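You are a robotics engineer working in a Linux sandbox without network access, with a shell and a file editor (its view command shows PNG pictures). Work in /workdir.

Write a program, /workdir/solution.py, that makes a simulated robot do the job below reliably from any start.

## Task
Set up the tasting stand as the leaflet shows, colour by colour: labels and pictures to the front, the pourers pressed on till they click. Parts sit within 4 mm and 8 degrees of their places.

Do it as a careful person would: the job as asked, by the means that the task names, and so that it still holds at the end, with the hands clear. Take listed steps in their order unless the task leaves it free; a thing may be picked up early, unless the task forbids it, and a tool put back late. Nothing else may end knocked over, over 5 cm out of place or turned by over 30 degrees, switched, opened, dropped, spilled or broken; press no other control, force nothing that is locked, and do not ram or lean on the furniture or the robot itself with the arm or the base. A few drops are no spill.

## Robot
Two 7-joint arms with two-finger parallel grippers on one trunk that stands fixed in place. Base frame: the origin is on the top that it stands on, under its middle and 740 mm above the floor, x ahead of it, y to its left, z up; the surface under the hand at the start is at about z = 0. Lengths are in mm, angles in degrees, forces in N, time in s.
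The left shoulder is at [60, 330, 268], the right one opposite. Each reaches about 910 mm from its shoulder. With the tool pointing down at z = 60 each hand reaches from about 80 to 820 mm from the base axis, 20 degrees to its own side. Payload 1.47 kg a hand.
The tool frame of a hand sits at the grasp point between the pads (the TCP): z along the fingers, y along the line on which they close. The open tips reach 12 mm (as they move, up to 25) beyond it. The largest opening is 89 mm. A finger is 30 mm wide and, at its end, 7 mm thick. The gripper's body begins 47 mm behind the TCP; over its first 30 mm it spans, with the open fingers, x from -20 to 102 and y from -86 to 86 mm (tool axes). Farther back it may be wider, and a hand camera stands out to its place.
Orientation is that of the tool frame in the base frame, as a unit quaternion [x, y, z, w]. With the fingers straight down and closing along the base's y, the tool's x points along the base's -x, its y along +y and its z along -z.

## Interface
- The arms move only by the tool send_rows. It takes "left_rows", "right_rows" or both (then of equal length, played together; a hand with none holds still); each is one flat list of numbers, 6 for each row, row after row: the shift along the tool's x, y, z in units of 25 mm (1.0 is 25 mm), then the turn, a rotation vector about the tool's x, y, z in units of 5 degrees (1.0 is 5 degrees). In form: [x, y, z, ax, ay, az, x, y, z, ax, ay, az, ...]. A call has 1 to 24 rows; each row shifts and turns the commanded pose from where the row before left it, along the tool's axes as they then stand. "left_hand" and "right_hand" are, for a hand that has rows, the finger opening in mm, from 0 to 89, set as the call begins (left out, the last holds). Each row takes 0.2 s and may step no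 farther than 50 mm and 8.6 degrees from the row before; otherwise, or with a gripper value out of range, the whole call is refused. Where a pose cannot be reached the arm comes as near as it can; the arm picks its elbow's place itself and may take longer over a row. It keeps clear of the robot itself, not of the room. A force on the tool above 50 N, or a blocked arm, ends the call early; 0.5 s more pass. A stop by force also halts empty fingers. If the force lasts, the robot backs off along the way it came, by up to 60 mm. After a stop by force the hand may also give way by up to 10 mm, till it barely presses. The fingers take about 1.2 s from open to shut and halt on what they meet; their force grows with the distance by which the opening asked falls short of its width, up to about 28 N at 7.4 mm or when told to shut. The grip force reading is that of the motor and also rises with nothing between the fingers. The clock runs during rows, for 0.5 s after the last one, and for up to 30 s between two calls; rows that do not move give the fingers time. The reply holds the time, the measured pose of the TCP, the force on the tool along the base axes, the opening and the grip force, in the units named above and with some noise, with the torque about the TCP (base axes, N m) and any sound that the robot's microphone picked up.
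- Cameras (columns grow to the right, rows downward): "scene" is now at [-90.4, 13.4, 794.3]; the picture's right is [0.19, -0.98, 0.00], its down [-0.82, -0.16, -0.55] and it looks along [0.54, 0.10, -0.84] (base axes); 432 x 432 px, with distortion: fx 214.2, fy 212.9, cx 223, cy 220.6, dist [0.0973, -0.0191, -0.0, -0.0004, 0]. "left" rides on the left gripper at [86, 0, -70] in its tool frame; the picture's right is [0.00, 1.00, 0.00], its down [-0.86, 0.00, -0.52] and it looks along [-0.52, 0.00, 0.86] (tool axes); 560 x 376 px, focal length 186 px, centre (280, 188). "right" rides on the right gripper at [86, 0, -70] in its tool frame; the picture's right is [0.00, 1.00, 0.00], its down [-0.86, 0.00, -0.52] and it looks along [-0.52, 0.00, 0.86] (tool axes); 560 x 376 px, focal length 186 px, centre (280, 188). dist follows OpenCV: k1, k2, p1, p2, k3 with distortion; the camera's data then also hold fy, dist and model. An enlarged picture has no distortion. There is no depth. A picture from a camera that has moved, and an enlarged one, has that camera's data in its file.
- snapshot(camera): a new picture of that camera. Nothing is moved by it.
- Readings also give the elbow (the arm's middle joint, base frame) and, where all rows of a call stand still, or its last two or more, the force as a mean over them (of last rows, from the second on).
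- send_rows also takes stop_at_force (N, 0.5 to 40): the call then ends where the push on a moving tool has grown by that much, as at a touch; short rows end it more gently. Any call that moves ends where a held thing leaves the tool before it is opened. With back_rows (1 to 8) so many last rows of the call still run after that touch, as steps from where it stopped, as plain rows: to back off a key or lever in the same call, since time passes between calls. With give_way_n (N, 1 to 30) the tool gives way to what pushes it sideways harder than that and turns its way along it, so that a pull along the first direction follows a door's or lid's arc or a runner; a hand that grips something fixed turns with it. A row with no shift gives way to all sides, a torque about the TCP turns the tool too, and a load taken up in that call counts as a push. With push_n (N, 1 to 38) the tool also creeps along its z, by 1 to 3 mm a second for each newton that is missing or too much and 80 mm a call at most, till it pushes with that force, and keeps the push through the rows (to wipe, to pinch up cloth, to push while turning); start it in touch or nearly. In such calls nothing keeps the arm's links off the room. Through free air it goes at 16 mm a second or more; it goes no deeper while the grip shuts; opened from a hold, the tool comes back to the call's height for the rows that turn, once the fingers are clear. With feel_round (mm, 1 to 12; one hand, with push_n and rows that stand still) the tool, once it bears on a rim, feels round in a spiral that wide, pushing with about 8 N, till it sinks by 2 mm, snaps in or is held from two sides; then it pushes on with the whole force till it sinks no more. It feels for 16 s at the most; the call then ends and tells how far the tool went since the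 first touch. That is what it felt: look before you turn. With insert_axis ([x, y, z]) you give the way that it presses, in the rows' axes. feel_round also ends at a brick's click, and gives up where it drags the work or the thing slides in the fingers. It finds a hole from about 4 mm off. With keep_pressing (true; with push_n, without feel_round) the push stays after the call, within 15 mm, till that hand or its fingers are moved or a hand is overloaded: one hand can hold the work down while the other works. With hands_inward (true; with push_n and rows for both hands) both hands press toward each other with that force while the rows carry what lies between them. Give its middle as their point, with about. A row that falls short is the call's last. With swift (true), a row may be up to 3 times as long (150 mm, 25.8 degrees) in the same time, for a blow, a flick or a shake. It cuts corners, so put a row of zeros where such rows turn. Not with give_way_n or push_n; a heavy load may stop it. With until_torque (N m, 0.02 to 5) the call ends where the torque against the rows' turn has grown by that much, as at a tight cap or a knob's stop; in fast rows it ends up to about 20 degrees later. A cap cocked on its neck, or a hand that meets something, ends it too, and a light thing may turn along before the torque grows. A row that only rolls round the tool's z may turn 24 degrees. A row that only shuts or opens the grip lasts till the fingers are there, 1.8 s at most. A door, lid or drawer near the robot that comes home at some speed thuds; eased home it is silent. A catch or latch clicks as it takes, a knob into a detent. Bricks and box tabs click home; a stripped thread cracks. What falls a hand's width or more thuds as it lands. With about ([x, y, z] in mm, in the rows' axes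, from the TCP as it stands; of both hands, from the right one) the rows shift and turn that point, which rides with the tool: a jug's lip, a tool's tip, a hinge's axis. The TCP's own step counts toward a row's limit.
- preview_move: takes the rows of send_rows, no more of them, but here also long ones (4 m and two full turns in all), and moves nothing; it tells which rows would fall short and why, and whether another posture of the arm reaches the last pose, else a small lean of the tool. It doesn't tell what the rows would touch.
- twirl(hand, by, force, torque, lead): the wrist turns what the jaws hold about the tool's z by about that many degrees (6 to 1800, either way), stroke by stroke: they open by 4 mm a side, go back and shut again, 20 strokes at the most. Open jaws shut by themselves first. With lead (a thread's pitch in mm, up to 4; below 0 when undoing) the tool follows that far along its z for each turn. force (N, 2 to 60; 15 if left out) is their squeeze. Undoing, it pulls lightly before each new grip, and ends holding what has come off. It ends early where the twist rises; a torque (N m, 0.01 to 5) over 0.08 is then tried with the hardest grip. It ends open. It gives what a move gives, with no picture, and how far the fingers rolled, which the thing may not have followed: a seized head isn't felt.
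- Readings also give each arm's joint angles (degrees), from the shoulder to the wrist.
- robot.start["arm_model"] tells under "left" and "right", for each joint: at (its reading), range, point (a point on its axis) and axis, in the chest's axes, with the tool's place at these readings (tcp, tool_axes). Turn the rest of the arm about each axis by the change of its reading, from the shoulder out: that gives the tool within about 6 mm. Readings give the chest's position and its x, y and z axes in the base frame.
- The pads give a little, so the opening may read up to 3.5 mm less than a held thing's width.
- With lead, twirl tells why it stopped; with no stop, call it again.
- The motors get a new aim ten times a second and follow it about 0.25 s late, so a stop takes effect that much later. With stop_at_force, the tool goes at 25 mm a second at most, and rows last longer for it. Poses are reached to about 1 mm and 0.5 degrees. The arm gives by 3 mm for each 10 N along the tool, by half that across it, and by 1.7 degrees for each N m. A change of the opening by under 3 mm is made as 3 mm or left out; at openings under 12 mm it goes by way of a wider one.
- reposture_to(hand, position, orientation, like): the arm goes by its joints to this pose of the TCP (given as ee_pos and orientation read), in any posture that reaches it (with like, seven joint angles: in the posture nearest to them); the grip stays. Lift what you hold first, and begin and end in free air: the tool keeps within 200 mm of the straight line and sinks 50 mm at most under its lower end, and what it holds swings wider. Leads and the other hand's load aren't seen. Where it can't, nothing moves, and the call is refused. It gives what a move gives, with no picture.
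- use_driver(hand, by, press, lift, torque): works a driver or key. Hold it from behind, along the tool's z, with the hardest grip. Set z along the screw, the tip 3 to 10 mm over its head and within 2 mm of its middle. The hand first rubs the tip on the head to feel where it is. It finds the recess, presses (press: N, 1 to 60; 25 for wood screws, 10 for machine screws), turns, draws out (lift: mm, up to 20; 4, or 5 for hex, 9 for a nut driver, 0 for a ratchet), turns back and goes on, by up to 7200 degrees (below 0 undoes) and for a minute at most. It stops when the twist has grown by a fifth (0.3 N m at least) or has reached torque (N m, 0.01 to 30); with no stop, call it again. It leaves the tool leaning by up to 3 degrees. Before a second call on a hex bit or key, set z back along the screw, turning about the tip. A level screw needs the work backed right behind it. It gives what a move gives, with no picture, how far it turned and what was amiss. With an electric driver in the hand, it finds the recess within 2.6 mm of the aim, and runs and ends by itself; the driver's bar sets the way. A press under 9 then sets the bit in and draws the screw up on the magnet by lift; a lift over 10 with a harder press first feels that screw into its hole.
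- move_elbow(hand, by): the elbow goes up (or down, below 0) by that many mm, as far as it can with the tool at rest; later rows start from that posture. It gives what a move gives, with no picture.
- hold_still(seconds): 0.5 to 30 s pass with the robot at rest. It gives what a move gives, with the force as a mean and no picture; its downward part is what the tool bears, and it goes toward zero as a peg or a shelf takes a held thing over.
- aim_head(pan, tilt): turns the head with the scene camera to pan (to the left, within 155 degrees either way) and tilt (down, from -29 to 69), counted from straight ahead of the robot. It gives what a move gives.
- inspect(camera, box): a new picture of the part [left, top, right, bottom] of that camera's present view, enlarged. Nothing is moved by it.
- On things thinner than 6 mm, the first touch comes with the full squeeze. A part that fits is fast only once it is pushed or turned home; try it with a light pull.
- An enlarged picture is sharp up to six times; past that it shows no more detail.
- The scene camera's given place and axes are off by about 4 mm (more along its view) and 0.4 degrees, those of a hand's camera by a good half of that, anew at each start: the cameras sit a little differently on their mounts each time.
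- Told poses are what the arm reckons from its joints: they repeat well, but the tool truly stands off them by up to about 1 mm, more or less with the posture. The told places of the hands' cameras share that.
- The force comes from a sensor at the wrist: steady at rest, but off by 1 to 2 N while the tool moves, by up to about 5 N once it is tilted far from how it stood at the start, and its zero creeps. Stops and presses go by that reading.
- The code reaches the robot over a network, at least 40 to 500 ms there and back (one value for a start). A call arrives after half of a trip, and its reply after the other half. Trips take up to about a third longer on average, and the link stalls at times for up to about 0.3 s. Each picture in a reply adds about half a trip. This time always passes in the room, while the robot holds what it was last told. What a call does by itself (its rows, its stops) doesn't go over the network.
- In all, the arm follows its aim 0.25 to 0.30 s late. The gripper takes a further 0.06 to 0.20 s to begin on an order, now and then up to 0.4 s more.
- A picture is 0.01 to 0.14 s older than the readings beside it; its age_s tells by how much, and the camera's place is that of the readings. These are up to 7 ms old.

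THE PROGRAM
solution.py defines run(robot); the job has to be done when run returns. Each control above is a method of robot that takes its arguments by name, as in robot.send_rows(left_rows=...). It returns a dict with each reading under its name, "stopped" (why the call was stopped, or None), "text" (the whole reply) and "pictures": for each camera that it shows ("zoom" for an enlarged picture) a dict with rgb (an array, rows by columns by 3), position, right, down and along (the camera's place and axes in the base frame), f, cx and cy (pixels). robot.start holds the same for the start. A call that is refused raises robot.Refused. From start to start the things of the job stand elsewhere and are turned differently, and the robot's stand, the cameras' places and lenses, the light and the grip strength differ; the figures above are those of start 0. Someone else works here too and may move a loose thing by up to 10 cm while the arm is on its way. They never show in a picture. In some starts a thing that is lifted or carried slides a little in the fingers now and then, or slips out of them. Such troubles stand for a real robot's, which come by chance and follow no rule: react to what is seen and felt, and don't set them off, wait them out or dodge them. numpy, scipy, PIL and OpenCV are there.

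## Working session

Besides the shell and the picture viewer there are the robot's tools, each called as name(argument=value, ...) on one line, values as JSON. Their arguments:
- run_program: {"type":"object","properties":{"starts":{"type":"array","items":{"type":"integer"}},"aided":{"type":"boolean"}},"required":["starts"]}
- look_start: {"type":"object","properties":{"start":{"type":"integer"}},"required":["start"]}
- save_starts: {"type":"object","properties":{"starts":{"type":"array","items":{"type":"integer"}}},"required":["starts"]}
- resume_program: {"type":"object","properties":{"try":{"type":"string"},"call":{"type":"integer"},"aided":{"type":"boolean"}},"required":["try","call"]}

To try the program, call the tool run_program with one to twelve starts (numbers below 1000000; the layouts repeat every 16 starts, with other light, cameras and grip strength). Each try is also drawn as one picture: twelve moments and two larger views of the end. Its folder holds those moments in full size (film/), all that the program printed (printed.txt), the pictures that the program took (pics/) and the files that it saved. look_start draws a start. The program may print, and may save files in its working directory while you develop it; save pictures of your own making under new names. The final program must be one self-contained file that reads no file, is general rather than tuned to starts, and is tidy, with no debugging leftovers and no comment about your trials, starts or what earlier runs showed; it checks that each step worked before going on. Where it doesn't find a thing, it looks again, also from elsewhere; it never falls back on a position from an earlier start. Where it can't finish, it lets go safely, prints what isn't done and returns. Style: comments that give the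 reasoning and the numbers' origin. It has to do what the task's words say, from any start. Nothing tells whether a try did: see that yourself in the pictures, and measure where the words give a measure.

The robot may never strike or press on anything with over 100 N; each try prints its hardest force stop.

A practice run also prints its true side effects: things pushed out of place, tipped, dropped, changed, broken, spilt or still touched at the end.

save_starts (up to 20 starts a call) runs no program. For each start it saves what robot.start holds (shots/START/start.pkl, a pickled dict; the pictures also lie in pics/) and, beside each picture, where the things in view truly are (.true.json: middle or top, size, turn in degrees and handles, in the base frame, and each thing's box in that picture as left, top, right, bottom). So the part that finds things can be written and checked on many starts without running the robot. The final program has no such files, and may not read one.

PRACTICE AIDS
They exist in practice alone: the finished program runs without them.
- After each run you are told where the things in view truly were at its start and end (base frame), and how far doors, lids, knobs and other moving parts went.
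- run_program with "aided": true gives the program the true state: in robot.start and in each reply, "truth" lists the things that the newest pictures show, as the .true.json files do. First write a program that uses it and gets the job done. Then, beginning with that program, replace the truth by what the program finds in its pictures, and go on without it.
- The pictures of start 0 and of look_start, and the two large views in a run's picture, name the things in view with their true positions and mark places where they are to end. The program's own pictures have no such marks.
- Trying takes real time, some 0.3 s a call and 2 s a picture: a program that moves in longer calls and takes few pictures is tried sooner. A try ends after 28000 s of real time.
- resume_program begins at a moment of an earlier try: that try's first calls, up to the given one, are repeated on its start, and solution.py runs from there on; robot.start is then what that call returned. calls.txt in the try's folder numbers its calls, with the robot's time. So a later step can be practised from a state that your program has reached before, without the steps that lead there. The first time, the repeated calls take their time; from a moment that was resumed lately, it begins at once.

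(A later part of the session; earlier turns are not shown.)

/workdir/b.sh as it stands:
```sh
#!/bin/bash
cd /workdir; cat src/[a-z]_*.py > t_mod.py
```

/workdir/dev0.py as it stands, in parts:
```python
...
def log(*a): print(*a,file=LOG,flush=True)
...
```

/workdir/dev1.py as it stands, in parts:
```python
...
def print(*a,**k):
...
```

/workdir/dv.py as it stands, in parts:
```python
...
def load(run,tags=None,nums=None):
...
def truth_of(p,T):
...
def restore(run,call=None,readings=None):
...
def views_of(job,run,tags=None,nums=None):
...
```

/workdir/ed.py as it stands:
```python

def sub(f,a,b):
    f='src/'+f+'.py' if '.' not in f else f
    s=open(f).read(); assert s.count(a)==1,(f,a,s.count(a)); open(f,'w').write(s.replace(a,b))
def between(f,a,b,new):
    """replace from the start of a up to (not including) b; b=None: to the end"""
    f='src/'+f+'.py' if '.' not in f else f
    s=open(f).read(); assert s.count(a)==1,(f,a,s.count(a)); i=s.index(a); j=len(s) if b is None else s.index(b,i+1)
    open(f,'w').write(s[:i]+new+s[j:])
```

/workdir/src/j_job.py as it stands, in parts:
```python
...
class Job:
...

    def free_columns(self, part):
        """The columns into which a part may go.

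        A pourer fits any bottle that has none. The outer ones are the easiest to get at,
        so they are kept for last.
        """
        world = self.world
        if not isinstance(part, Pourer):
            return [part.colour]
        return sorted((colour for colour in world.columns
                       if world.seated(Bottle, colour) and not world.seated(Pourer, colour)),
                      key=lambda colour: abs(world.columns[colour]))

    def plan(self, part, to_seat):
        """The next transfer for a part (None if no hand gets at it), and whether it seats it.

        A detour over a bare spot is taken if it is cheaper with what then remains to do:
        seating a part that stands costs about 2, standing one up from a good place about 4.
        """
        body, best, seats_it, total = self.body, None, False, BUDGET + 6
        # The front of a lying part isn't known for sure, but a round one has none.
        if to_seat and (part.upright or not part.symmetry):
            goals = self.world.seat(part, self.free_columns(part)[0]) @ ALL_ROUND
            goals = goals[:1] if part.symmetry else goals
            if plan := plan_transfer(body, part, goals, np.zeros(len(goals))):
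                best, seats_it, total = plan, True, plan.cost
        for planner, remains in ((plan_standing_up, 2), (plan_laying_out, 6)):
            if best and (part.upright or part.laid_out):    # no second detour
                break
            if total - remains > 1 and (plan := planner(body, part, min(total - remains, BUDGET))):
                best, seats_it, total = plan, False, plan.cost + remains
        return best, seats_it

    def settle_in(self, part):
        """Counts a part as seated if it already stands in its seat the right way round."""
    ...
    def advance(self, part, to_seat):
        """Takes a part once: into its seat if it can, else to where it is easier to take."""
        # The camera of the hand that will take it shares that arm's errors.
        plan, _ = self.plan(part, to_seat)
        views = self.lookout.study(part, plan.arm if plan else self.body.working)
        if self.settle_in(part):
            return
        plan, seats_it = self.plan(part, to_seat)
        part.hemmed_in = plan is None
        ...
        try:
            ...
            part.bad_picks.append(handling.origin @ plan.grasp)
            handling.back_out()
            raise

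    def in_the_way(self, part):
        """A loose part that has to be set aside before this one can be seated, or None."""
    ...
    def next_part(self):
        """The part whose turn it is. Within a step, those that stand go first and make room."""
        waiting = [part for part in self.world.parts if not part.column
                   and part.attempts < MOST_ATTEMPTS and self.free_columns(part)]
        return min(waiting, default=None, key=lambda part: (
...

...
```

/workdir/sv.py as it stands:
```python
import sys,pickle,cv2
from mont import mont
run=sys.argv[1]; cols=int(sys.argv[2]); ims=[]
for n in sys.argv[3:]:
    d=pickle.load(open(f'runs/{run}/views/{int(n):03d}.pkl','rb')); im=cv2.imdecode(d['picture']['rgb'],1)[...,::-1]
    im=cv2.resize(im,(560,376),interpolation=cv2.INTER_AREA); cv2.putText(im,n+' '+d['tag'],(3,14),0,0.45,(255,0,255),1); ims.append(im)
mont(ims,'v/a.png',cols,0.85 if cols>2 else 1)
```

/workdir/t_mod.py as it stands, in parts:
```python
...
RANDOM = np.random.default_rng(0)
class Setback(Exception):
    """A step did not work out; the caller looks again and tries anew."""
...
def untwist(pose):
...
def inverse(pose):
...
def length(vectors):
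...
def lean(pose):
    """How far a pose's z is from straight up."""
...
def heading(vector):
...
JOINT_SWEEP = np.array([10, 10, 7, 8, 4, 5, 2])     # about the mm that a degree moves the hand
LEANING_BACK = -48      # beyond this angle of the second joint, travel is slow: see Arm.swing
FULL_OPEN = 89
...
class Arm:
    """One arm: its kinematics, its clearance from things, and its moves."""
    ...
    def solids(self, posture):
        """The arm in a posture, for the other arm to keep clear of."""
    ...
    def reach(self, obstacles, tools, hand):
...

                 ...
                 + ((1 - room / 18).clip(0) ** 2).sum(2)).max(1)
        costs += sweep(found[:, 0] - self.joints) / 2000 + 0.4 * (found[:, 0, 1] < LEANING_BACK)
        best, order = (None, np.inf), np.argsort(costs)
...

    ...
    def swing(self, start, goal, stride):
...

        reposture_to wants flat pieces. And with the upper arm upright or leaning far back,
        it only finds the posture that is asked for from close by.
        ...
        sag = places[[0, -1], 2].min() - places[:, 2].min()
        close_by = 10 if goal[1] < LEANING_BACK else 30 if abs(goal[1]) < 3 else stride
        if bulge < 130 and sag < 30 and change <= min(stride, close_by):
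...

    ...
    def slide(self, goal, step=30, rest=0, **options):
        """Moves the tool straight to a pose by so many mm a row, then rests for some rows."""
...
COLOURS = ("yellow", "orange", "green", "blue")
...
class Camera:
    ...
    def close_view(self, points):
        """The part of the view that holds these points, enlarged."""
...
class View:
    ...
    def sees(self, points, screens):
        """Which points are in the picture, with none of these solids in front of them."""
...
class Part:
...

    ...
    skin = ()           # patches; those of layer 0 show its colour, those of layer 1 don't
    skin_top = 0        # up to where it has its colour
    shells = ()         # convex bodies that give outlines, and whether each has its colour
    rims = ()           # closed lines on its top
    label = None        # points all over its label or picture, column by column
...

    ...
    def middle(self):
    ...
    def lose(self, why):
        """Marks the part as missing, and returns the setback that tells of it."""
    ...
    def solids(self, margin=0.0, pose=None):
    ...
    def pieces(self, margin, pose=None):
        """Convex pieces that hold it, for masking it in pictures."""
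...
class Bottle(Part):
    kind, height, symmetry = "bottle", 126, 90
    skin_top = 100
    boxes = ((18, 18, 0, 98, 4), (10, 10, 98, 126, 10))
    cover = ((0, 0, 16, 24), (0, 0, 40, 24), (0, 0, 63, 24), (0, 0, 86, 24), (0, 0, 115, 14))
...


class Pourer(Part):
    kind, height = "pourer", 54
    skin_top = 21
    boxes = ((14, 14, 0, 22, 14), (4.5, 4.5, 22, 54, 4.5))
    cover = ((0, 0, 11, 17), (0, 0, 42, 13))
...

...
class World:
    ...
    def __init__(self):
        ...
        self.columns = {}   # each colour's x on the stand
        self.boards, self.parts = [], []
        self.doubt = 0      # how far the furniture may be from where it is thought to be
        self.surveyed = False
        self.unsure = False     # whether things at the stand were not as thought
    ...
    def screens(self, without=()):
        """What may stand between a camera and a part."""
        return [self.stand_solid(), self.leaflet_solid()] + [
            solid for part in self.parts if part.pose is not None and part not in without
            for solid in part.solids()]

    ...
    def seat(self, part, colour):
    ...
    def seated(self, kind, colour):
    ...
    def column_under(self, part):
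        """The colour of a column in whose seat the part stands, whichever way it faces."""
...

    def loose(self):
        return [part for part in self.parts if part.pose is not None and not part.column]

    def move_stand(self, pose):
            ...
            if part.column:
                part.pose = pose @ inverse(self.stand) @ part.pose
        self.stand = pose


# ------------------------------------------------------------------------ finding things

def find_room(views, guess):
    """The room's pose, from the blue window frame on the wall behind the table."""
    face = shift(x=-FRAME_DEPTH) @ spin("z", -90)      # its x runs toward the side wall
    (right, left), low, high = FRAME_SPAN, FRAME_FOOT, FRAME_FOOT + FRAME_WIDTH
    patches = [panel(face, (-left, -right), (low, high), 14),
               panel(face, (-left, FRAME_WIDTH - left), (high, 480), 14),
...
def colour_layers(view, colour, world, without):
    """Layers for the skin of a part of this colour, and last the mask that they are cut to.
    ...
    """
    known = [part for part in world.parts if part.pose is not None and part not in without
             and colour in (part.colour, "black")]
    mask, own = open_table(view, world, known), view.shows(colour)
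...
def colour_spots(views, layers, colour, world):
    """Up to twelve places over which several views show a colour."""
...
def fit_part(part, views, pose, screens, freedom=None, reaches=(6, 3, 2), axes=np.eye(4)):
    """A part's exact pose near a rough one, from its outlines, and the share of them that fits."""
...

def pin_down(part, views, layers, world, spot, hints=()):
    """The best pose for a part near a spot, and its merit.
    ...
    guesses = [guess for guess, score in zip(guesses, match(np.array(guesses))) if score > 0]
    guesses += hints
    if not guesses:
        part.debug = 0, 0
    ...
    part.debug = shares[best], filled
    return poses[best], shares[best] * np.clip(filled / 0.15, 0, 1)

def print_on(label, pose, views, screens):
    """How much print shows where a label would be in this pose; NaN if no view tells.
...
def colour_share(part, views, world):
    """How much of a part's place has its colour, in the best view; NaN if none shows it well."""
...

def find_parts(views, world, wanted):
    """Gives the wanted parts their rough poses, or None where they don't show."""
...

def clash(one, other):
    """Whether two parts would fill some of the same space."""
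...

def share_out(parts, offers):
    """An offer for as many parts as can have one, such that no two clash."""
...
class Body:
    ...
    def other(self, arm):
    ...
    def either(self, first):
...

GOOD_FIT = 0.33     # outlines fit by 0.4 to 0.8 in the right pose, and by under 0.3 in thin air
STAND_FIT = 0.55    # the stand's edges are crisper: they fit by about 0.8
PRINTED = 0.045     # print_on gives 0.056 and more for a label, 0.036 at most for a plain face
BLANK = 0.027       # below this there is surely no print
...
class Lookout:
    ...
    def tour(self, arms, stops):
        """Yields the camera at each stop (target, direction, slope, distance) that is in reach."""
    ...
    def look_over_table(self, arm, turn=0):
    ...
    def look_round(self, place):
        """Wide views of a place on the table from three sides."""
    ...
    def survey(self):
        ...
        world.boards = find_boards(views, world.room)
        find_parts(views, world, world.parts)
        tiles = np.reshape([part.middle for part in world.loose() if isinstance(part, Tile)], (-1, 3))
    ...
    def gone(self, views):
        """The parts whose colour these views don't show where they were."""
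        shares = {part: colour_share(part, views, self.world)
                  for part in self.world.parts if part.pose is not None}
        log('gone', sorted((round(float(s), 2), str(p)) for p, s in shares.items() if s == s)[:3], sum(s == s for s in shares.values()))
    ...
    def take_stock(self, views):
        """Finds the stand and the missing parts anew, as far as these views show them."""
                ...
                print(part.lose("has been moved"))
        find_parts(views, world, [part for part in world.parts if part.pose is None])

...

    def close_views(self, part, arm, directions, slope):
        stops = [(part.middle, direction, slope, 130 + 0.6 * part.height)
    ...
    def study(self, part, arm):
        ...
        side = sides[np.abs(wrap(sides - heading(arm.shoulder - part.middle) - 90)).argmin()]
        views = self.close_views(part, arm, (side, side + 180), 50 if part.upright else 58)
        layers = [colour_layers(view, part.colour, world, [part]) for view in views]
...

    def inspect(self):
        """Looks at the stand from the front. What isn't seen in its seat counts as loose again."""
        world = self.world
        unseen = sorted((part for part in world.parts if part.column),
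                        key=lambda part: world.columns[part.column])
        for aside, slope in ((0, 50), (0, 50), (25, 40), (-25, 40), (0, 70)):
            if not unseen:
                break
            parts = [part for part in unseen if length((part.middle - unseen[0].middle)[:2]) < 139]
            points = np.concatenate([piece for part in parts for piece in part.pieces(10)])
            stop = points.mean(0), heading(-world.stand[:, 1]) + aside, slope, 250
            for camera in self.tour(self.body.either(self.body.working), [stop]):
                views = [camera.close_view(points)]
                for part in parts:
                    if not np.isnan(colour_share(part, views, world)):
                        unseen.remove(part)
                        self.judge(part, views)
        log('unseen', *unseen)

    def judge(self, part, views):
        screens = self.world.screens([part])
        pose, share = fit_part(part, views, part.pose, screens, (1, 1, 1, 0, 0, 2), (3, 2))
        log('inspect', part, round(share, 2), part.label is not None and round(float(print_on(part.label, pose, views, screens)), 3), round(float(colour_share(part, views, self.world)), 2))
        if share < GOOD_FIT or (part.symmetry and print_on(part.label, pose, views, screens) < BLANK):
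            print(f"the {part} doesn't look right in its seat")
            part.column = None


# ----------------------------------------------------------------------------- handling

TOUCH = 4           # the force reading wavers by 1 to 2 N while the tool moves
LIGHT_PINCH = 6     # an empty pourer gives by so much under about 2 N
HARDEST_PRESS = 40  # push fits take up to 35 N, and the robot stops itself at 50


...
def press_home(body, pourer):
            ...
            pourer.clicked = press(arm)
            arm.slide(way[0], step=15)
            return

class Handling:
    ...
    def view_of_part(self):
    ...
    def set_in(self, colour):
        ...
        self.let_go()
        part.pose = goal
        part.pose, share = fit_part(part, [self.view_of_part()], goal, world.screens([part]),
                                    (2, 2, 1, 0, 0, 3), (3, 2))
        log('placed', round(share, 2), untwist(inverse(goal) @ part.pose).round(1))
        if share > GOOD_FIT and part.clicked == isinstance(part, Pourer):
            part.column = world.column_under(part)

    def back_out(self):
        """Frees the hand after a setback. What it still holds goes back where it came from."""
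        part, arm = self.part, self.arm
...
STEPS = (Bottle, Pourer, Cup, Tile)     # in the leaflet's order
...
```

```bash
cd /workdir && export OMP_NUM_THREADS=1; python lg.py 025_start0 "black pourer call (352|392|440)" | grep -v "^ off\|^view" | sed -E 's/ \[-?[0-9]+(,-?[0-9]+){6}\]//' | cut -c1-150 | sed -n '8,90p'; python sv.py 025_start0 3 90 91 92 93 94 95 109 110 111
```

```text
358 547.7 rp left [354.0,-141.3,110.3] F [-0.2,-0.3,-0.1] w 46.0 0.0 dq 1 
gone [(0.69,'black pourer'),(0.73,'blue tile'),(0.74,'yellow tile')] 5
hover 0.8 [ 0.2 0 0 0 0 0 ]
361 550.2 sr left [352.2,-142.0,94.3] F [-0.3,-0.3,-0.1] w 46.0 0.1 {} 
362 553.2 sr left [354.3,-141.6,34.9] F [-0.3,-0.2,0.0] w 46.0 0.1 {'stop_at_force': 8} 
363 555.1 sr left [354.5,-141.4,34.8] F [-0.4,-0.2,0.1] w 28.0 16.1 {'left_hand': 22.0} 
364 556.4 sr left [354.5,-141.4,34.8] F [-0.3,-0.3,0.1] w 28.0 27.6 {'left_hand': 19.0} 
365 558.4 sr left [353.5,-141.2,108.6] F [0.0,-0.3,-0.3] w 28.0 27.3 {} 
366 559.5 rp left [354.1,-141.1,154.7] F [-0.1,-0.2,-0.2] w 28.0 27.9 dq 0 
367 560.7 rp left [435.6,-23.6,185.1] F [-0.2,-0.4,-0.1] w 28.0 27.1 dq 0 
368 561.9 rp left [476.5,100.7,216.6] F [-0.7,-0.1,-0.3] w 28.0 27.0 dq 6 
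stand 0.83 [-0.2 0.7 0 0 0 0 ]
neck 0.63 [0 -0.6 0 0 0 -1.5]
371 563.4 sr left [477.9,99.6,186.7] F [-0.2,-0.3,-0.5] w 28.0 27.1 {} 
inhand 0.7 0.74 [-0.3 0.1 -0.5 0.5 0.5 0 ]
 held err [-0.8 0.2 0.1] tilt 0/0 yaw 6/-91
373 565.3 sr left [477.5,100.2,172.3] F [-0.3,-0.5,0.0] w 28.0 27.0 {} 
374 567.8 sr left [478.4,100.2,163.5] F [-0.5,-0.1,0.5] w 28.0 27.9 {'stop_at_force': 4} stopped in row 9 touch
inhand 0.73 0.77 [-0.5 0.4 -1. 0.4 0.4 0 ]
 held err [-0.3 0.8 -0.1] tilt 0/0 yaw 6/-91
short 11.9
376 571.2 sr left [479.0,100.3,153.4] F [-0.8,-0.3,0.9] w 28.0 27.5 {'push_n': 10,'feel_round': 4,'insert_axis': [0.0012170178665816688,-0.00255194058
felt ['the left tool went since the first touch: [-0.2,0.4,-9.9]','stopped in row 2 (left hand): it sank and bears again,or is held from two sides
short 1.8
377 572.0 sr left [479.5,100.1,153.4] F [-1.3,0.1,3.9] w 28.0 26.8 {} 
378 572.8 sr left [479.1,100.3,153.3] F [-1.8,0.1,6.7] w 28.0 27.1 {} 
379 573.6 sr left [479.8,99.7,153.4] F [-2.2,0.7,9.9] w 28.0 27.2 {} 
380 574.4 sr left [479.3,100.0,153.3] F [-2.5,0.4,12.7] w 28.0 27.1 {} 
381 575.2 sr left [479.5,99.9,153.3] F [-2.7,0.5,15.6] w 28.0 27.5 {} 
382 576.0 sr left [480.2,99.7,153.3] F [-3.8,1.1,19.2] w 28.0 26.8 {} 
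383 576.8 sr left [479.3,99.7,153.2] F [-3.1,1.0,21.8] w 28.0 27.1 {} 
384 577.6 sr left [479.7,100.0,153.0] F [-3.3,0.5,24.5] w 28.0 27.7 {} 
385 578.4 sr left [479.2,99.8,151.7] F [-2.8,0.8,25.4] w 28.0 27.7 {} 
386 579.3 sr left [478.6,100.0,149.0] F [-2.4,-1.3,22.8] w 28.0 27.0 {} 
387 580.1 sr left [479.0,99.9,147.9] F [-3.2,-0.9,25.3] w 27.5 27.0 {} 
388 580.9 sr left [478.6,100.4,144.8] F [-2.6,-1.3,23.1] w 27.5 26.1 {} 
389 582.2 sr left [478.1,100.3,145.1] F [-0.3,-0.5,0.6] w 27.5 25.9 {} 
390 583.4 sr left [478.1,100.3,145.0] F [-0.2,-0.4,-0.3] w 36.5 0.1 {'left_hand': 37.0} 
391 585.2 sr left [478.4,100.7,224.6] F [0.0,-0.3,0.0] w 36.5 0.1 {} 
placed 0.81 [-0.1 0.3 0.3 0 0 0. ]
 set err [-1.2 0.1 -1.7] tilt 0/0 yaw 6/-88
=== advance black pourer call 392 view 94 cpu 102
393 586.8 rp left [447.0,109.6,240.8] F [0.3,-1.3,-1.5] w 36.5 0.0 dq 1 
395 589.3 rp left [450.5,116.9,241.6] F [0.6,0.4,-0.2] w 36.5 0.1 dq 2 
study black pourer 0.31 (0.78,0.06)
PRINT the black pourer is not where it was
397 592.6 rp left [460.3,54.4,241.0] F [0.2,-0.3,-0.1] w 36.5 0.0 dq 5 
398 594.2 sr left [460.4,54.2,241.2] F [-0.2,-0.5,-0.5] w 88.5 0.0 {'left_hand': 89.0} 
404 597.2 rp left [341.0,99.5,419.3] F [0.4,-0.5,-0.7] w 88.5 0.2 dq 0 
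410 600.9 rp left [426.0,125.6,372.9] F [0.0,-0.2,0.0] w 88.5 0.2 dq 3 
411 602.8 rp left [467.2,149.9,344.9] F [0.0,-0.4,-0.4] w 88.5 0.1 dq 3 
412 604.1 rp left [486.6,164.3,330.6] F [-0.2,-0.2,0.0] w 88.5 0.1 dq 5 
413 605.5 rp left [504.9,181.1,315.2] F [-0.1,0.0,-0.1] w 88.5 0.1 dq 6 
stock stand 0.82
gone [(0.34,'orange bottle'),(0.39,'green bottle'),(0.48,'green cup')] 15
stock: missing []
=== advance black pourer call 440 view 104 cpu 108
441 633.1 rp left [357.8,-231.8,131.1] F [0.5,-1.3,-1.3] w 88.5 0.1 dq 3 
443 636.9 rp left [353.7,-233.8,130.9] F [-0.2,0.4,0.3] w 88.5 0.0 dq 1 
study black pourer 0.76 (0.76,0.74)
 studied 
 plan left cost 1.7 w 28 open 46 tilt 0 tcp [ 0 0 28.] goal [477. 101. 126.] lean 0
445 639.4 sr left [354.1,-233.6,130.8] F [-0.2,0.4,0.2] w 45.5 0.0 {'left_hand': 46.0} 
446 641.4 rp left [356.6,-232.1,109.1] F [0.1,-0.4,-0.2] w 45.5 0.0 dq 2 
gone [(0.62,'black pourer'),(0.7,'black pourer'),(0.75,'orange tile')] 5
hover 0.8 [0 0.2 0 0. 0 0. ]
449 643.1 sr left [357.3,-230.7,94.2] F [-0.1,-0.4,-0.2] w 45.5 0.0 {} 
450 646.1 sr left [356.3,-230.8,37.7] F [0.1,-0.2,-0.1] w 45.5 0.0 {'stop_at_force': 8} 
451 648.1 sr left [356.6,-232.0,38.1] F [0.2,0.0,0.3] w 27.5 16.5 {'left_hand': 22.0} 
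452 649.4 sr left [356.6,-232.0,38.1] F [0.1,-0.2,0.1] w 27.5 27.1 {'left_hand': 19.0} 
453 651.2 sr left [355.8,-230.4,110.3] F [-0.1,-0.3,-0.4] w 27.5 27.0 {} 
454 652.4 rp left [453.7,-71.9,178.2] F [-0.4,-0.8,0.0] w 27.5 27.0 dq 0 
455 653.5 rp left [477.6,100.8,220.6] F [0.2,-0.4,-0.5] w 27.5 27.0 dq 2 
stand 0.85 [ 0.1 -0.5 0 0 0 0 ]
neck 0.56 [ 0.6 0.2 0 0 0 -1.2]
458 655.0 sr left [478.9,98.9,196.1] F [-0.4,0.3,8.6] w 27.5 27.5 {} 
inhand 0.69 0.72 [-0.1 0.1 0.4 0.5 0.5 0 ]
 held 
460 657.4 sr left [482.5,97.3,192.3] F [-2.8,1.6,32.7] w 27.5 26.3 {} 
 >> heard: snap Fz 32.7
461 658.7 sr left [482.9,96.9,191.5] F [0.0,-0.4,-0.5] w 27.5 26.7 {'stop_at_force': 4} stopped in row 4 touch
inhand 0.49 0.67 [-1. 0.9 3.3 1.3 1.3 0 ]
 held 
```

View /workdir/v/a.png

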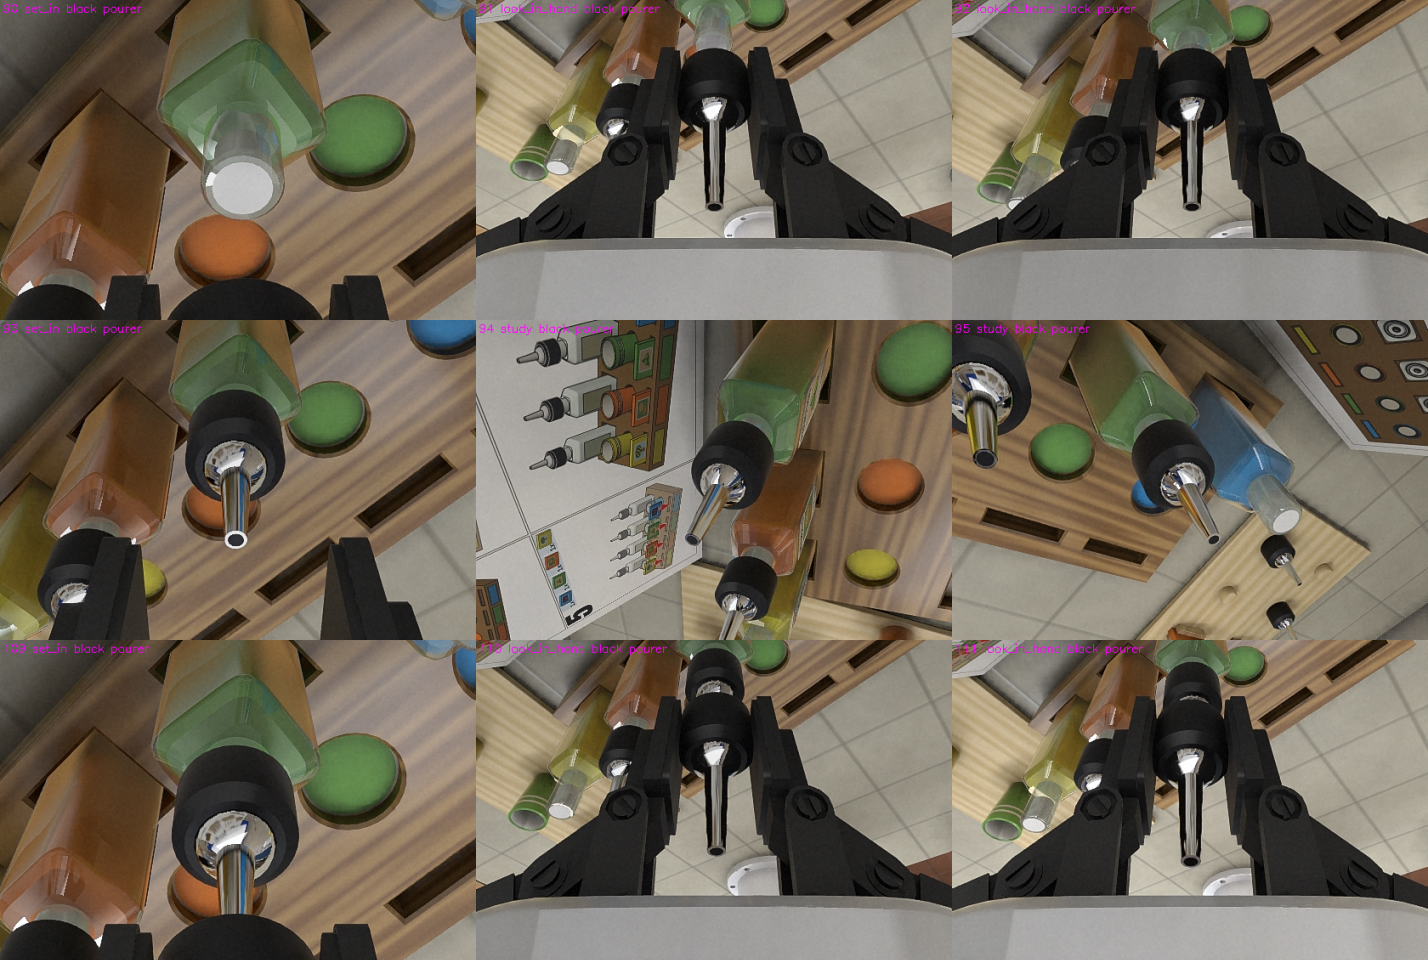

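```bash
cd /workdir && export OMP_NUM_THREADS=1; python lg.py 025_start9 "black pourer call 492" | grep -v "^ off\|^view" | sed -E 's/ \[-?[0-9]+(,-?[0-9]+){6}\]//' | cut -c1-150 | sed -n '5,6p;12,16p;22,50p'; grep -B3 "^inspect .* 0.3[0-9] " runs/025_start9/log.txt | cut -c1-100; grep -h "^study black" runs/02[1-5]*/log.txt | sed -E 's/.*float64\(([-0-9.]{4})[0-9e-]*\), np.float64\(([-0-9.]{4}).*/\1:\2/; s/study black pourer//' | sort -t: -k2 | tr '\n' ' '; cat > t.py <<'E'
from dv import *
np.set_printoptions(suppress=True,precision=0,linewidth=200)
for run in('025_start9','025_start0'):
    L=open(f'runs/{run}/log.txt').read().split('=== advance ')[1:]
    for s in L:
        if 'is not where it was' in s.split('plan ')[0]:
            call=int(s.split()[3]); job=restore(run,call)
            print(run,call,[(p.middle.round().tolist(),np.round(p.debug,2).tolist()) for p in job.world.parts[4:8] if p.pose is not None and len(p.debug)==3 and p.debug[2]<0.5])
E
python t.py
```

```text
study black pourer 0.77 (0.77,0.41)
 studied err [ 1.1 -0.9 -0.3] tilt 0/0 yaw -18/179
503 744.3 sr right [314.8,-99.1,174.7] F [0.5,-0.5,6.9] w 16.8 1.0 {} 
504 745.2 sr right [314.8,-99.6,174.6] F [0.4,-0.7,10.2] w 16.8 0.7 {} 
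505 746.0 sr right [314.3,-99.6,174.4] F [0.7,-0.4,13.4] w 16.8 0.6 {} 
506 746.8 sr right [314.4,-99.3,174.4] F [0.3,-0.4,15.1] w 16.8 1.3 {} 
507 747.6 sr right [314.4,-99.4,174.3] F [0.1,-0.1,18.7] w 16.8 1.1 {} 
512 753.6 sr right [314.1,-99.7,229.8] F [0.9,0.0,0.1] w 16.0 0.0 {} stopped in row 5 (right hand): the held thing left the tool
513 755.9 rp right [311.4,-283.6,340.0] F [0.8,0.3,0.1] w 16.0 0.1 dq 0 
514 757.7 sr right [311.5,-283.5,340.0] F [0.8,0.4,0.1] w 88.9 0.2 {'right_hand': 89.0} 
520 760.2 rp right [246.3,-279.5,321.3] F [1.0,0.2,0.2] w 88.9 0.1 dq 1 
526 766.3 rp right [380.0,-225.2,340.3] F [0.5,0.2,-0.2] w 88.9 0.0 dq 0 
532 768.6 rp right [130.3,-93.1,334.1] F [1.0,0.3,0.3] w 88.9 0.1 dq 0 
stock stand 0.82
gone [(0.71,'orange cup'),(0.78,'green tile'),(0.87,'orange bottle')] 10
stock: missing []
inspect orange bottle 0.6 0.065 0.3
inspect black pourer 0.72 False 0.77
inspect orange cup 0.78 False 0.99
inspect orange tile 0.33 0.071 0.2
 0.0 (0, 0)  0.0 (0, 0)  0.0 (0, 0)  0.0 (0, 0)  0.0 (0, 0)  0.0 (0, 0) 0.23:-0.0 0.29:-0.0 0.23:0.00 0.22:0.05 0.78:0.06 0.33:0.12 0.73:0.23 0.75:0.26 0.75:0.31 0.18:0.35 0.78:0.39 0.80:0.40 0.71:0.41 0.76:0.41 0.65:0.51 0.63:0.54 0.68:0.55 0.64:0.57 0.71:0.59 0.67:0.60 0.67:0.62 0.64:0.63 0.64:0.64 0.70:0.65 0.72:0.67 0.65:0.68 0.69:0.68 0.71:0.68 0.71:0.68 0.72:0.68 0.65:0.69 0.66:0.69 0.70:0.69 0.73:0.69 0.74:0.69 0.67:0.70 0.70:0.70 0.73:0.70 0.73:0.70 0.66:0.71 0.68:0.71 0.68:0.71 0.73:0.71 0.65:0.72 0.73:0.72 0.74:0.72 0.67:0.73 0.67:0.73 0.69:0.73 0.71:0.73 0.72:0.73 0.72:0.73 0.72:0.73 0.72:0.73 0.68:0.74 0.72:0.74 0.72:0.74 0.73:0.74 0.75:0.74 0.77:0.74 0.71:0.75 0.74:0.75 0.72:0.76 0.75:0.76 0.77:0.76 0.77:0.76 0.82:0.76 0.77:0.80 0.81:0.80 0.58:0.82 0.81:0.82 0.76:0.83 025_start9 136 [([450.0, 132.0,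 49.0], [0.32, 0.32, 0.18])]
025_start9 158 [([461.0, 99.0, 27.0], [0.48, 0.48, 0.21])]
025_start9 348 [([462.0, 90.0, 27.0], [0.48, 0.48, 0.2])]
025_start0 392 []
025_start0 418 []
025_start0 547 []
025_start0 678 [([501.0, 187.0, 14.0], [0.46, 0.46, 0.19])]
025_start0 703 [([500.0, 158.0, 27.0], [0.46, 0.46, 0.29])]
025_start0 780 [([500.0, 158.0, 27.0], [0.46, 0.46, 0.29]), ([441.0, -136.0, 20.0], [0.6, 0.6, 0.39])]
025_start0 912 [([499.0, 173.0, 27.0], [0.44, 0.44, 0.21])]
025_start0 1047 []
025_start0 1184 []
025_start0 1338 []
```

```bash
cd /workdir && export OMP_NUM_THREADS=1; for k in bottle cup tile; do echo $k; grep -h "^study [a-z]* $k" runs/02[1-5]*/log.txt | sed -E 's/.*float64\(([-0-9.]{4})[0-9e-]*\), np.float64\(([-0-9.]{4}).*/\1:\2/' | sort -t: -k2 | head -6| tr '\n' ' '; done; cat > t.py <<'E'
from dv import *
import sys,collections
np.set_printoptions(suppress=True,precision=2,linewidth=200)
S=collections.defaultdict(list); F=collections.defaultdict(list)
for run in sys.argv[1:]:
    for p in restore(run).world.parts:
        if p.pose is not None: F[p.kind].append(round(float(p.debug[2]),2))
    job=restore(run,9999); w=job.world; L=open(f'runs/{run}/log.txt').read().split('\n'); step=0
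    for l in L:
        if l.startswith('unseen'): step+=1
        if l.startswith('view') and 'inspect' in l:
            v=views_of(job,run,None,[int(l.split()[1])])
            w.parts=[k('black' if k is Pourer else c) for k in STEPS for c in COLOURS]
            for i,p in enumerate(w.parts[:4*step+4]): p.pose=w.seat(p,COLOURS[i%4])
            for i,p in enumerate(w.parts[:4*step+8]):
                there=p.pose is not None; p.pose=w.seat(p,COLOURS[i%4]); cs=colour_share(p,v,w)
                if cs==cs:
                    pose,share=fit_part(p,v,p.pose,w.screens([p]),(1,1,1,0,0,2),(3,2))
                    S[p.kind,there].append((share,cs,print_on(p.label,pose,v,w.screens([p])) if p.symmetry else 0))
                if not there: p.pose=None
for k in sorted(S):
    a=np.array(S[k]); print(k,len(a),*[np.sort(c[c==c])[:4] if k[1] else np.sort(c[c==c])[-4:] for c in a.T])
print({k:sorted(v)[:4] for k,v in F.items()})
E
echo; (python t.py 025_start2 025_start14 025_start9 022_start6 > /tmp/m1 & python t.py 021_start4 021_start7 021_start12 022_start11 > /tmp/m2; wait); cat /tmp/m1 /tmp/m2; python sv.py 025_start9 2 $(grep "^view.*inspect" runs/025_start9/log.txt | tail -2 | cut -d' ' -f2)
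```

```text
bottle
0.16:0.20 0.53:0.20 0.52:0.21 0.58:0.26 0.54:0.27 0.56:0.27 cup
0.43:0.21 0.65:0.32 0.67:0.33 0.63:0.35 0.66:0.38 0.70:0.39 tile
study green tile 0.0 (0, 0) 0.48:0.53 0.45:0.54 0.45:0.56 0.46:0.59 0.47:0.60 
('bottle', True) 105 [0.48 0.49 0.51 0.52] [0.2  0.21 0.21 0.22] [0.06 0.06 0.06 0.06]
('cup', False) 4 [0.16 0.18 0.22 0.24] [0.22 0.24 0.27 0.29] [0. 0. 0. 0.]
('cup', True) 56 [0.52 0.66 0.67 0.7 ] [0.35 0.4  0.41 0.46] [0. 0. 0. 0.]
('pourer', False) 16 [0.22 0.22 0.26 0.36] [0.   0.   0.01 0.04] [0. 0. 0. 0.]
('pourer', True) 69 [0.57 0.58 0.58 0.58] [0.69 0.72 0.72 0.76] [0. 0. 0. 0.]
('tile', False) 5 [0.04 0.04 0.06 0.07] [0.   0.   0.   0.01] []
('tile', True) 29 [0.31 0.72 0.72 0.77] [0.27 0.63 0.8  0.81] [0.05 0.05 0.05 0.05]
{'bottle': [0.34, 0.36, 0.41, 0.43], 'pourer': [0.16, 0.47, 0.49, 0.52], 'cup': [0.26, 0.39, 0.4, 0.41], 'tile': [0.46, 0.47, 0.53, 0.54]}
('bottle', True) 102 [0.5  0.51 0.54 0.54] [0.21 0.24 0.25 0.25] [0.06 0.06 0.06 0.06]
('cup', False) 5 [0.19 0.2  0.2  0.2 ] [0.29 0.29 0.29 0.29] [0. 0. 0. 0.]
('cup', True) 57 [0.63 0.64 0.64 0.66] [0.42 0.42 0.46 0.47] [0. 0. 0. 0.]
('pourer', False) 15 [0.21 0.25 0.28 0.29] [0.   0.   0.01 0.02] [0. 0. 0. 0.]
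('pourer', True) 70 [0.56 0.58 0.59 0.59] [0.64 0.66 0.73 0.74] [0. 0. 0. 0.]
('tile', False) 5 [0.05 0.05 0.07 0.08] [0.   0.   0.02 0.06] [0.04]
('tile', True) 28 [0.39 0.73 0.76 0.76] [0.2  0.57 0.67 0.73] [0.04 0.05 0.05 0.05]
{'bottle': [0.26, 0.27, 0.29, 0.41], 'pourer': [0.51, 0.53, 0.53, 0.54], 'cup': [0.38, 0.41, 0.44, 0.45], 'tile': [0.37, 0.44, 0.53, 0.54]}
```

View /workdir/v/a.png

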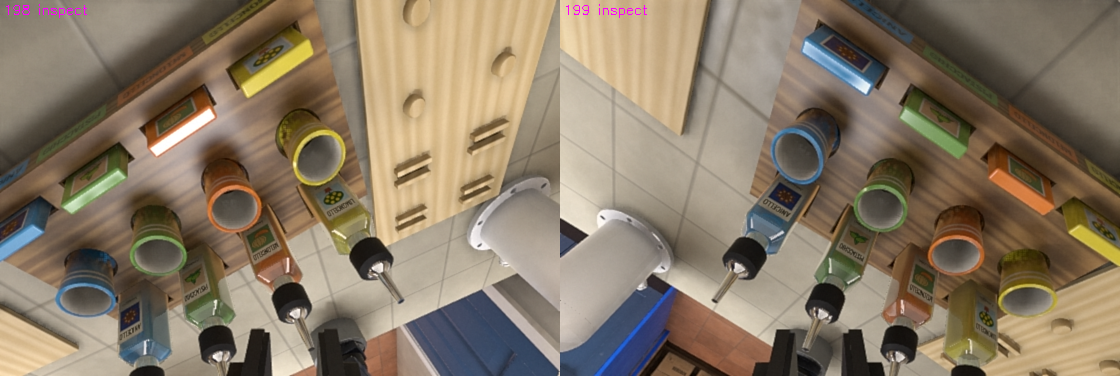

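```bash
cd /workdir && export OMP_NUM_THREADS=1 && cat > /tmp/e.py <<'E'
import sys; sys.path.insert(0,'/workdir')
from ed import *
# arm
sub('b_arm','LEANING_BACK = -48      # beyond this angle of the second joint, travel is slow: see Arm.swing','FAR_LEAN = 45       # with the upper arm leaning more, travel is slow: see Arm.swing')
sub('b_arm','0.4 * (found[:, 0, 1] < LEANING_BACK)','0.4 * (abs(found[:, 0, 1]) > FAR_LEAN)')
sub('b_arm','10 if goal[1] < LEANING_BACK','10 if abs(goal[1]) > FAR_LEAN')
sub('b_arm','upright or leaning far back,','upright or leaning far,')
# world
sub('d_world','''    skin_top = 0        # up to where it has its colour
''','''    skin_top = 0        # up to where it has its colour
    vividness = 0.3     # at least this share of its skin shows that colour
''')
sub('d_world','''    skin_top = 100
''','''    skin_top, vividness = 100, 0.18
''')
sub('d_world','''    skin_top = 21
''','''    skin_top, vividness = 21, 0.45
''')
sub('d_world','''        self.boards, self.parts = [], []
''','''        self.boards, self.parts = [], []
        self.mirages = []   # (kind of part, place) where a close look has found none
''')
sub('d_world','''    def loose(self):''','''    def free_columns(self, part):
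        """The columns into which a part may go.

        A pourer fits any bottle that has none. The outer ones are the easiest to get at,
        so they are kept for last.
        """
        if not isinstance(part, Pourer):
            return [part.colour]
        taken = [other.column or self.column_under(other) for other in self.known()
                 if isinstance(other, Pourer) and other is not part]
        return sorted((colour for colour in self.columns
                       if self.seated(Bottle, colour) and colour not in taken),
                      key=lambda colour: abs(self.columns[colour]))

    def known(self):
        return [part for part in self.parts if part.pose is not None]

    def loose(self):''')
sub('d_world','return [part for part in self.parts if part.pose is not None and not part.column]','return [part for part in self.known() if not part.column]')
sub('d_world','''            solid for part in self.parts if part.pose is not None and part not in without
            for solid in part.solids()]''','''            solid for part in self.known() if part not in without for solid in part.solids()]''')
sub('g_body','''[part for part in self.world.parts
                  if part.pose is not None and length(part.middle - target) < 15]''','''[part for part in self.world.known() if length(part.middle - target) < 15]''')
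between('j_job','    def free_columns','    def plan(','')
s=open('src/j_job.py').read().replace('self.free_columns','self.world.free_columns'); open('src/j_job.py','w').write(s)
# finding
sub('e_find','''    known = [part for part in world.parts if part.pose is not None and part not in without
             and colour in (part.colour, "black")]''','''    known = [part for part in world.known()
             if part not in without and colour in (part.colour, "black")]''')
sub('e_find','def pin_down(part, views, layers, world, spot, hints=()):','def pin_down(part, views, layers, world, spot):')
sub('e_find','    guesses += hints\n','')
sub('e_find','np.clip(filled / 0.15, 0, 1)','np.clip(filled / part.vividness, 0, 1)')
between('e_find','def find_parts','def clash','''def confirm(part, views, world):
    """The exact pose and the merit of a part that is thought to stand in a seat."""
    pose, share = fit_part(part, views, part.pose, world.screens([part]), (1.5, 1.5, 1, 0, 0, 3),
                           (3, 2))
    return pose, share * (colour_share(part, views, world) > 0.1)


def offers_for(kinds, colour, views, world):
    """Yields parts of these kinds in the poses that might be theirs, each with its merit."""
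    layers = {view: colour_layers(view, colour, world, ()) for view in views}
    for spot in colour_spots(views, layers.values(), colour, world):
        near = [view for view in views if view.sees(spot[None] + (0, 0, 20), world.screens())[0]]
        near = sorted(near, key=lambda view: length(view.eye - spot))[:4]
        for offer in [kind(colour) for kind in kinds if len(near) > 1]:
            offer.pose, merit = pin_down(offer, near, [layers[view] for view in near], world, spot)
            if not any(clash(offer, part) for part in world.known()):
                yield offer, merit
    for kind in kinds:      # the seats are masked in the layers, but a part may have dropped in
        for column in world.free_columns(kind(colour)):
            offer = kind(colour, world.seat(kind, column))
            offer.debug = (0, 0)
            yield offer, confirm(offer, views, world)[1]


def find_parts(views, world, least_merit):
    """Gives rough poses to the missing parts that show well enough in these views."""
    for colour in (*COLOURS, "black"):
        missing = [part for part in world.parts if part.pose is None and part.colour == colour]
        if not missing:
            continue
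        merits = {}
        for offer, merit in offers_for(dict.fromkeys(map(type, missing)), colour, views, world):
            merit *= 0.7 ** sum(kind is type(offer) and length(place - offer.middle) < 25
                                for kind, place in world.mirages)
            if merit > least_merit:
                merits[offer] = merit
        for part, offer in share_out(missing, merits).items():
            part.pose = offer.pose
            part.debug = merits[offer], *offer.debug


''')
between('e_find','def share_out',None,'''def share_out(parts, merits):
    """An offer for as many parts as can have one, such that no two clash."""
    def in_order(order):
        chosen = {}
        for part in order:
            free = [offer for offer in merits if type(offer) is type(part)
                    and not any(clash(offer, taken) for taken in chosen.values())]
            if free:
                chosen[part] = max(free, key=merits.get)
        return chosen

    return max(map(in_order, itertools.permutations(parts)),
               key=lambda chosen: sum(merits[offer] - FAINT for offer in chosen.values()))


''')
sub('e_find','''finding things

''','''finding things

# Merits: outlines fit by 0.45 to 0.85 in the right pose, and mostly by under 0.3 in thin air.
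FAINT, GOOD_FIT, SURE = 0.2, 0.33, 0.42


''')
sub('h_look','GOOD_FIT = 0.33     # outlines fit by 0.4 to 0.8 in the right pose, and by under 0.3 in thin air\n','')
sub('h_look','find_parts(views, world, world.parts)','find_parts(views, world, FAINT)')
sub('h_look','''        shares = {part: colour_share(part, views, self.world)
                  for part in self.world.parts if part.pose is not None}''','''        shares = {part: colour_share(part, views, self.world) for part in self.world.known()}''')
between('h_look','        find_parts(views, world, [part for','    def close_views','''        find_parts(views, world, SURE)

    def search(self, wanted):
        """Looks for missing parts where they were last; for the wanted one all over the table."""
        views = []
        for part in self.world.parts:
            place, part.last_place = part.last_place, None
            if part.pose is None and place is not None:
                self.take_stock(views := self.look_round(place))
        for arm in self.body.either(self.body.working):
            if wanted.pose is None:
                views += self.look_over_table(arm, RANDOM.uniform(-60, 60))
                self.take_stock(views)
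        if wanted.pose is None:
            find_parts(views, self.world, FAINT)
        if wanted.pose is None:
            self.world.unsure = True    # the bottles hide much, so the next look is at the stand
            raise Setback(f"the {wanted} was not found")

''')
between('h_look','        views = self.close_views(part, arm, (side, side + 180)','        part.pose = pose\n        if part.label','''        # After a failure the view is varied, since glare may have spoilt it.
        aside, steeper = min(part.failures, 2) * RANDOM.uniform((-12, -3), (12, 6))
        views = self.close_views(part, arm, (side + aside, side + aside + 180),
                                 (50 if part.upright else 58) + steeper)
        pose, merit = confirm(part, views, world) if world.column_under(part) else (None, 0)
        if merit < SURE:
            layers = [colour_layers(view, part.colour, world, [part]) for view in views]
            pose, merit = max((pose, merit), pin_down(part, views, layers, world, part.middle),
                              key=lambda found: found[1])
        log('study', part, round(merit, 2), part.debug)
        if merit < GOOD_FIT:
            world.mirages.append((type(part), part.middle))
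            raise part.lose("is not where it was")
''')
between('h_look','    def inspect',None,'''    def inspect(self):
        """Looks at the stand from the front. What looks wrong from all sides is loose again."""
        world, doubted = self.world, []
        unproved = sorted((part for part in world.parts if part.column),
                          key=lambda part: world.columns[part.column])
        for aside, slope in ((0, 50), (0, 50), (25, 40), (-25, 40), (0, 70)):
            if not unproved:
                break
            first = unproved[0].middle
            parts = [part for part in unproved if length((part.middle - first)[:2]) < 139]
            points = np.concatenate([piece for part in parts for piece in part.pieces(10)])
            stop = points.mean(0), heading(-world.stand[:, 1]) + aside, slope, 250
            for camera in self.tour(self.body.either(self.body.working), [stop]):
                views = [camera.close_view(points)]
                for part in parts:
                    if self.looks_right(part, views):
                        unproved.remove(part)
                    elif not np.isnan(colour_share(part, views, world)):
                        doubted.append(part)
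        log('unseen', *unproved)
        for part in unproved:
            if part in doubted:
                print(f"the {part} doesn't look right in its seat")
                part.column = None

    def looks_right(self, part, views):
        pose, merit = confirm(part, views, self.world)
        if merit: log('inspect', part, round(merit, 2))
        if part.symmetry and print_on(part.label, pose, views, self.world.screens([part])) < BLANK:
            return False
        return merit > GOOD_FIT


''')
# handling
sub('i_hand','            arm.slide(way[0], step=15)\n','            arm.slide(way[0], step=15, opening=opening + 6)\n')
between('i_hand','        part.pose = goal\n        part.pose, share','    def back_out','''        part.pose, share = fit_part(part, [self.view_of_part()], goal, world.screens([part]),
                                    (2, 2, 1, 0, 0, 3), (3, 2))
        log('placed', round(share, 2), untwist(inverse(goal) @ part.pose).round(1))
        if share < GOOD_FIT:
            part.pose = goal
            raise Setback(f"the {part} doesn't show in its seat")

''')
sub('j_job','''            handling.back_out()
            raise
''','''            handling.back_out()
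            raise
        self.settle_in(part)
''')
E
python /tmp/e.py && ./b.sh; cat > t.py <<'E'
from dv import *
import sys,re
np.set_printoptions(suppress=True,precision=0,linewidth=200)
for run in sys.argv[1:]:
    job=restore(run); V=views_of(job,run,['look_over_table'],range(20)); T=pickle.load(open(f'runs/{run}/views/019.pkl','rb'))['truth']
    for p in job.world.parts: p.pose=None
    t=time.time(); find_parts(V,job.world,FAINT); print(run,'t %.0f'%(time.time()-t),[round(float(p.debug[0]),2) for p in job.world.parts])
    for p in job.world.parts:
        if p.pose is None: print(run,p,'missing'); continue
        t=truth_of(p,T)
        if t and length(p.middle-t['centre'])>3: print(run,p,p.middle,lean(p.pose).round(),t['centre'],t['tilt'],np.round(p.debug,2).tolist())
    print('seats',[round(float(confirm(k(c,job.world.seat(k,c)),V,job.world)[1]),2) for k in(Bottle,Cup,Tile) for c in COLOURS])
    nums=[]; n=0
    for l in open(f'runs/{run}/log.txt'):
        if re.match(r'view.*(look_round|look_over)',l): nums.append(int(l.split()[1]))
        if l.startswith('==='): nums=[]
        if l.startswith('stock stand') and n<6:
            n+=1; call=pickle.load(open(f'runs/{run}/views/{nums[-1]:03d}.pkl','rb'))['call']; job=restore(run,call); M=[p for p in job.world.parts if p.pose is None]
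            find_parts(views_of(job,run,None,nums),job.world,FAINT); print(call,nums[0],[(str(p),p.pose is not None and (p.middle.round().tolist(),np.round(p.debug,2).tolist())) for p in M])
E
(python t.py 025_start0 > /tmp/m1 2>&1 & python t.py 025_start9 > /tmp/m2 2>&1; wait); cat /tmp/m1 /tmp/m2
```

```text
025_start0 t 59 [0.79, 0.73, 0.7, 0.76, 0.71, 0.71, 0.71, 0.68, 0.73, 0.68, 0.72, 0.75, 0.72, 0.7, 0.63, 0.74]
025_start0 orange bottle [557. 580.  15.] 90.0 [556.0, 580.0, 18.0] 90 [0.73, 0.73, 0.57]
025_start0 black pourer [ 356. -232.   37.] 0.0 [427.0, -228.0, 36.0] 0 [0.71, 0.71, 0.56]
seats [0.0, 0.45, 0.0, 0.0, 0.38, 0.36, 0.35, 0.35, 0.0, 0.0, 0.0, 0.0]
418 96 []
440 101 []
570 146 []
703 191 []
726 196 []
804 221 []
025_start9 t 74 [0.71, 0.76, 0.67, 0.79, 0.81, 0.74, 0.74, 0.73, 0.72, 0.83, 0.75, 0.74, 0.74, 0.73, 0.52, 0.78]
025_start9 black pourer [ 302. -300.   36.] 0.0 [370.0, -312.0, 36.0] 0 [0.73, 0.73, 0.56]
seats [0.4, 0.43, 0.0, 0.0, 0.38, 0.35, 0.34, 0.35, 0.0, 0.0, 0.0, 0.1]
136 28 []
158 33 []
180 38 []
372 86 [('black pourer', False)]
537 125 []
```

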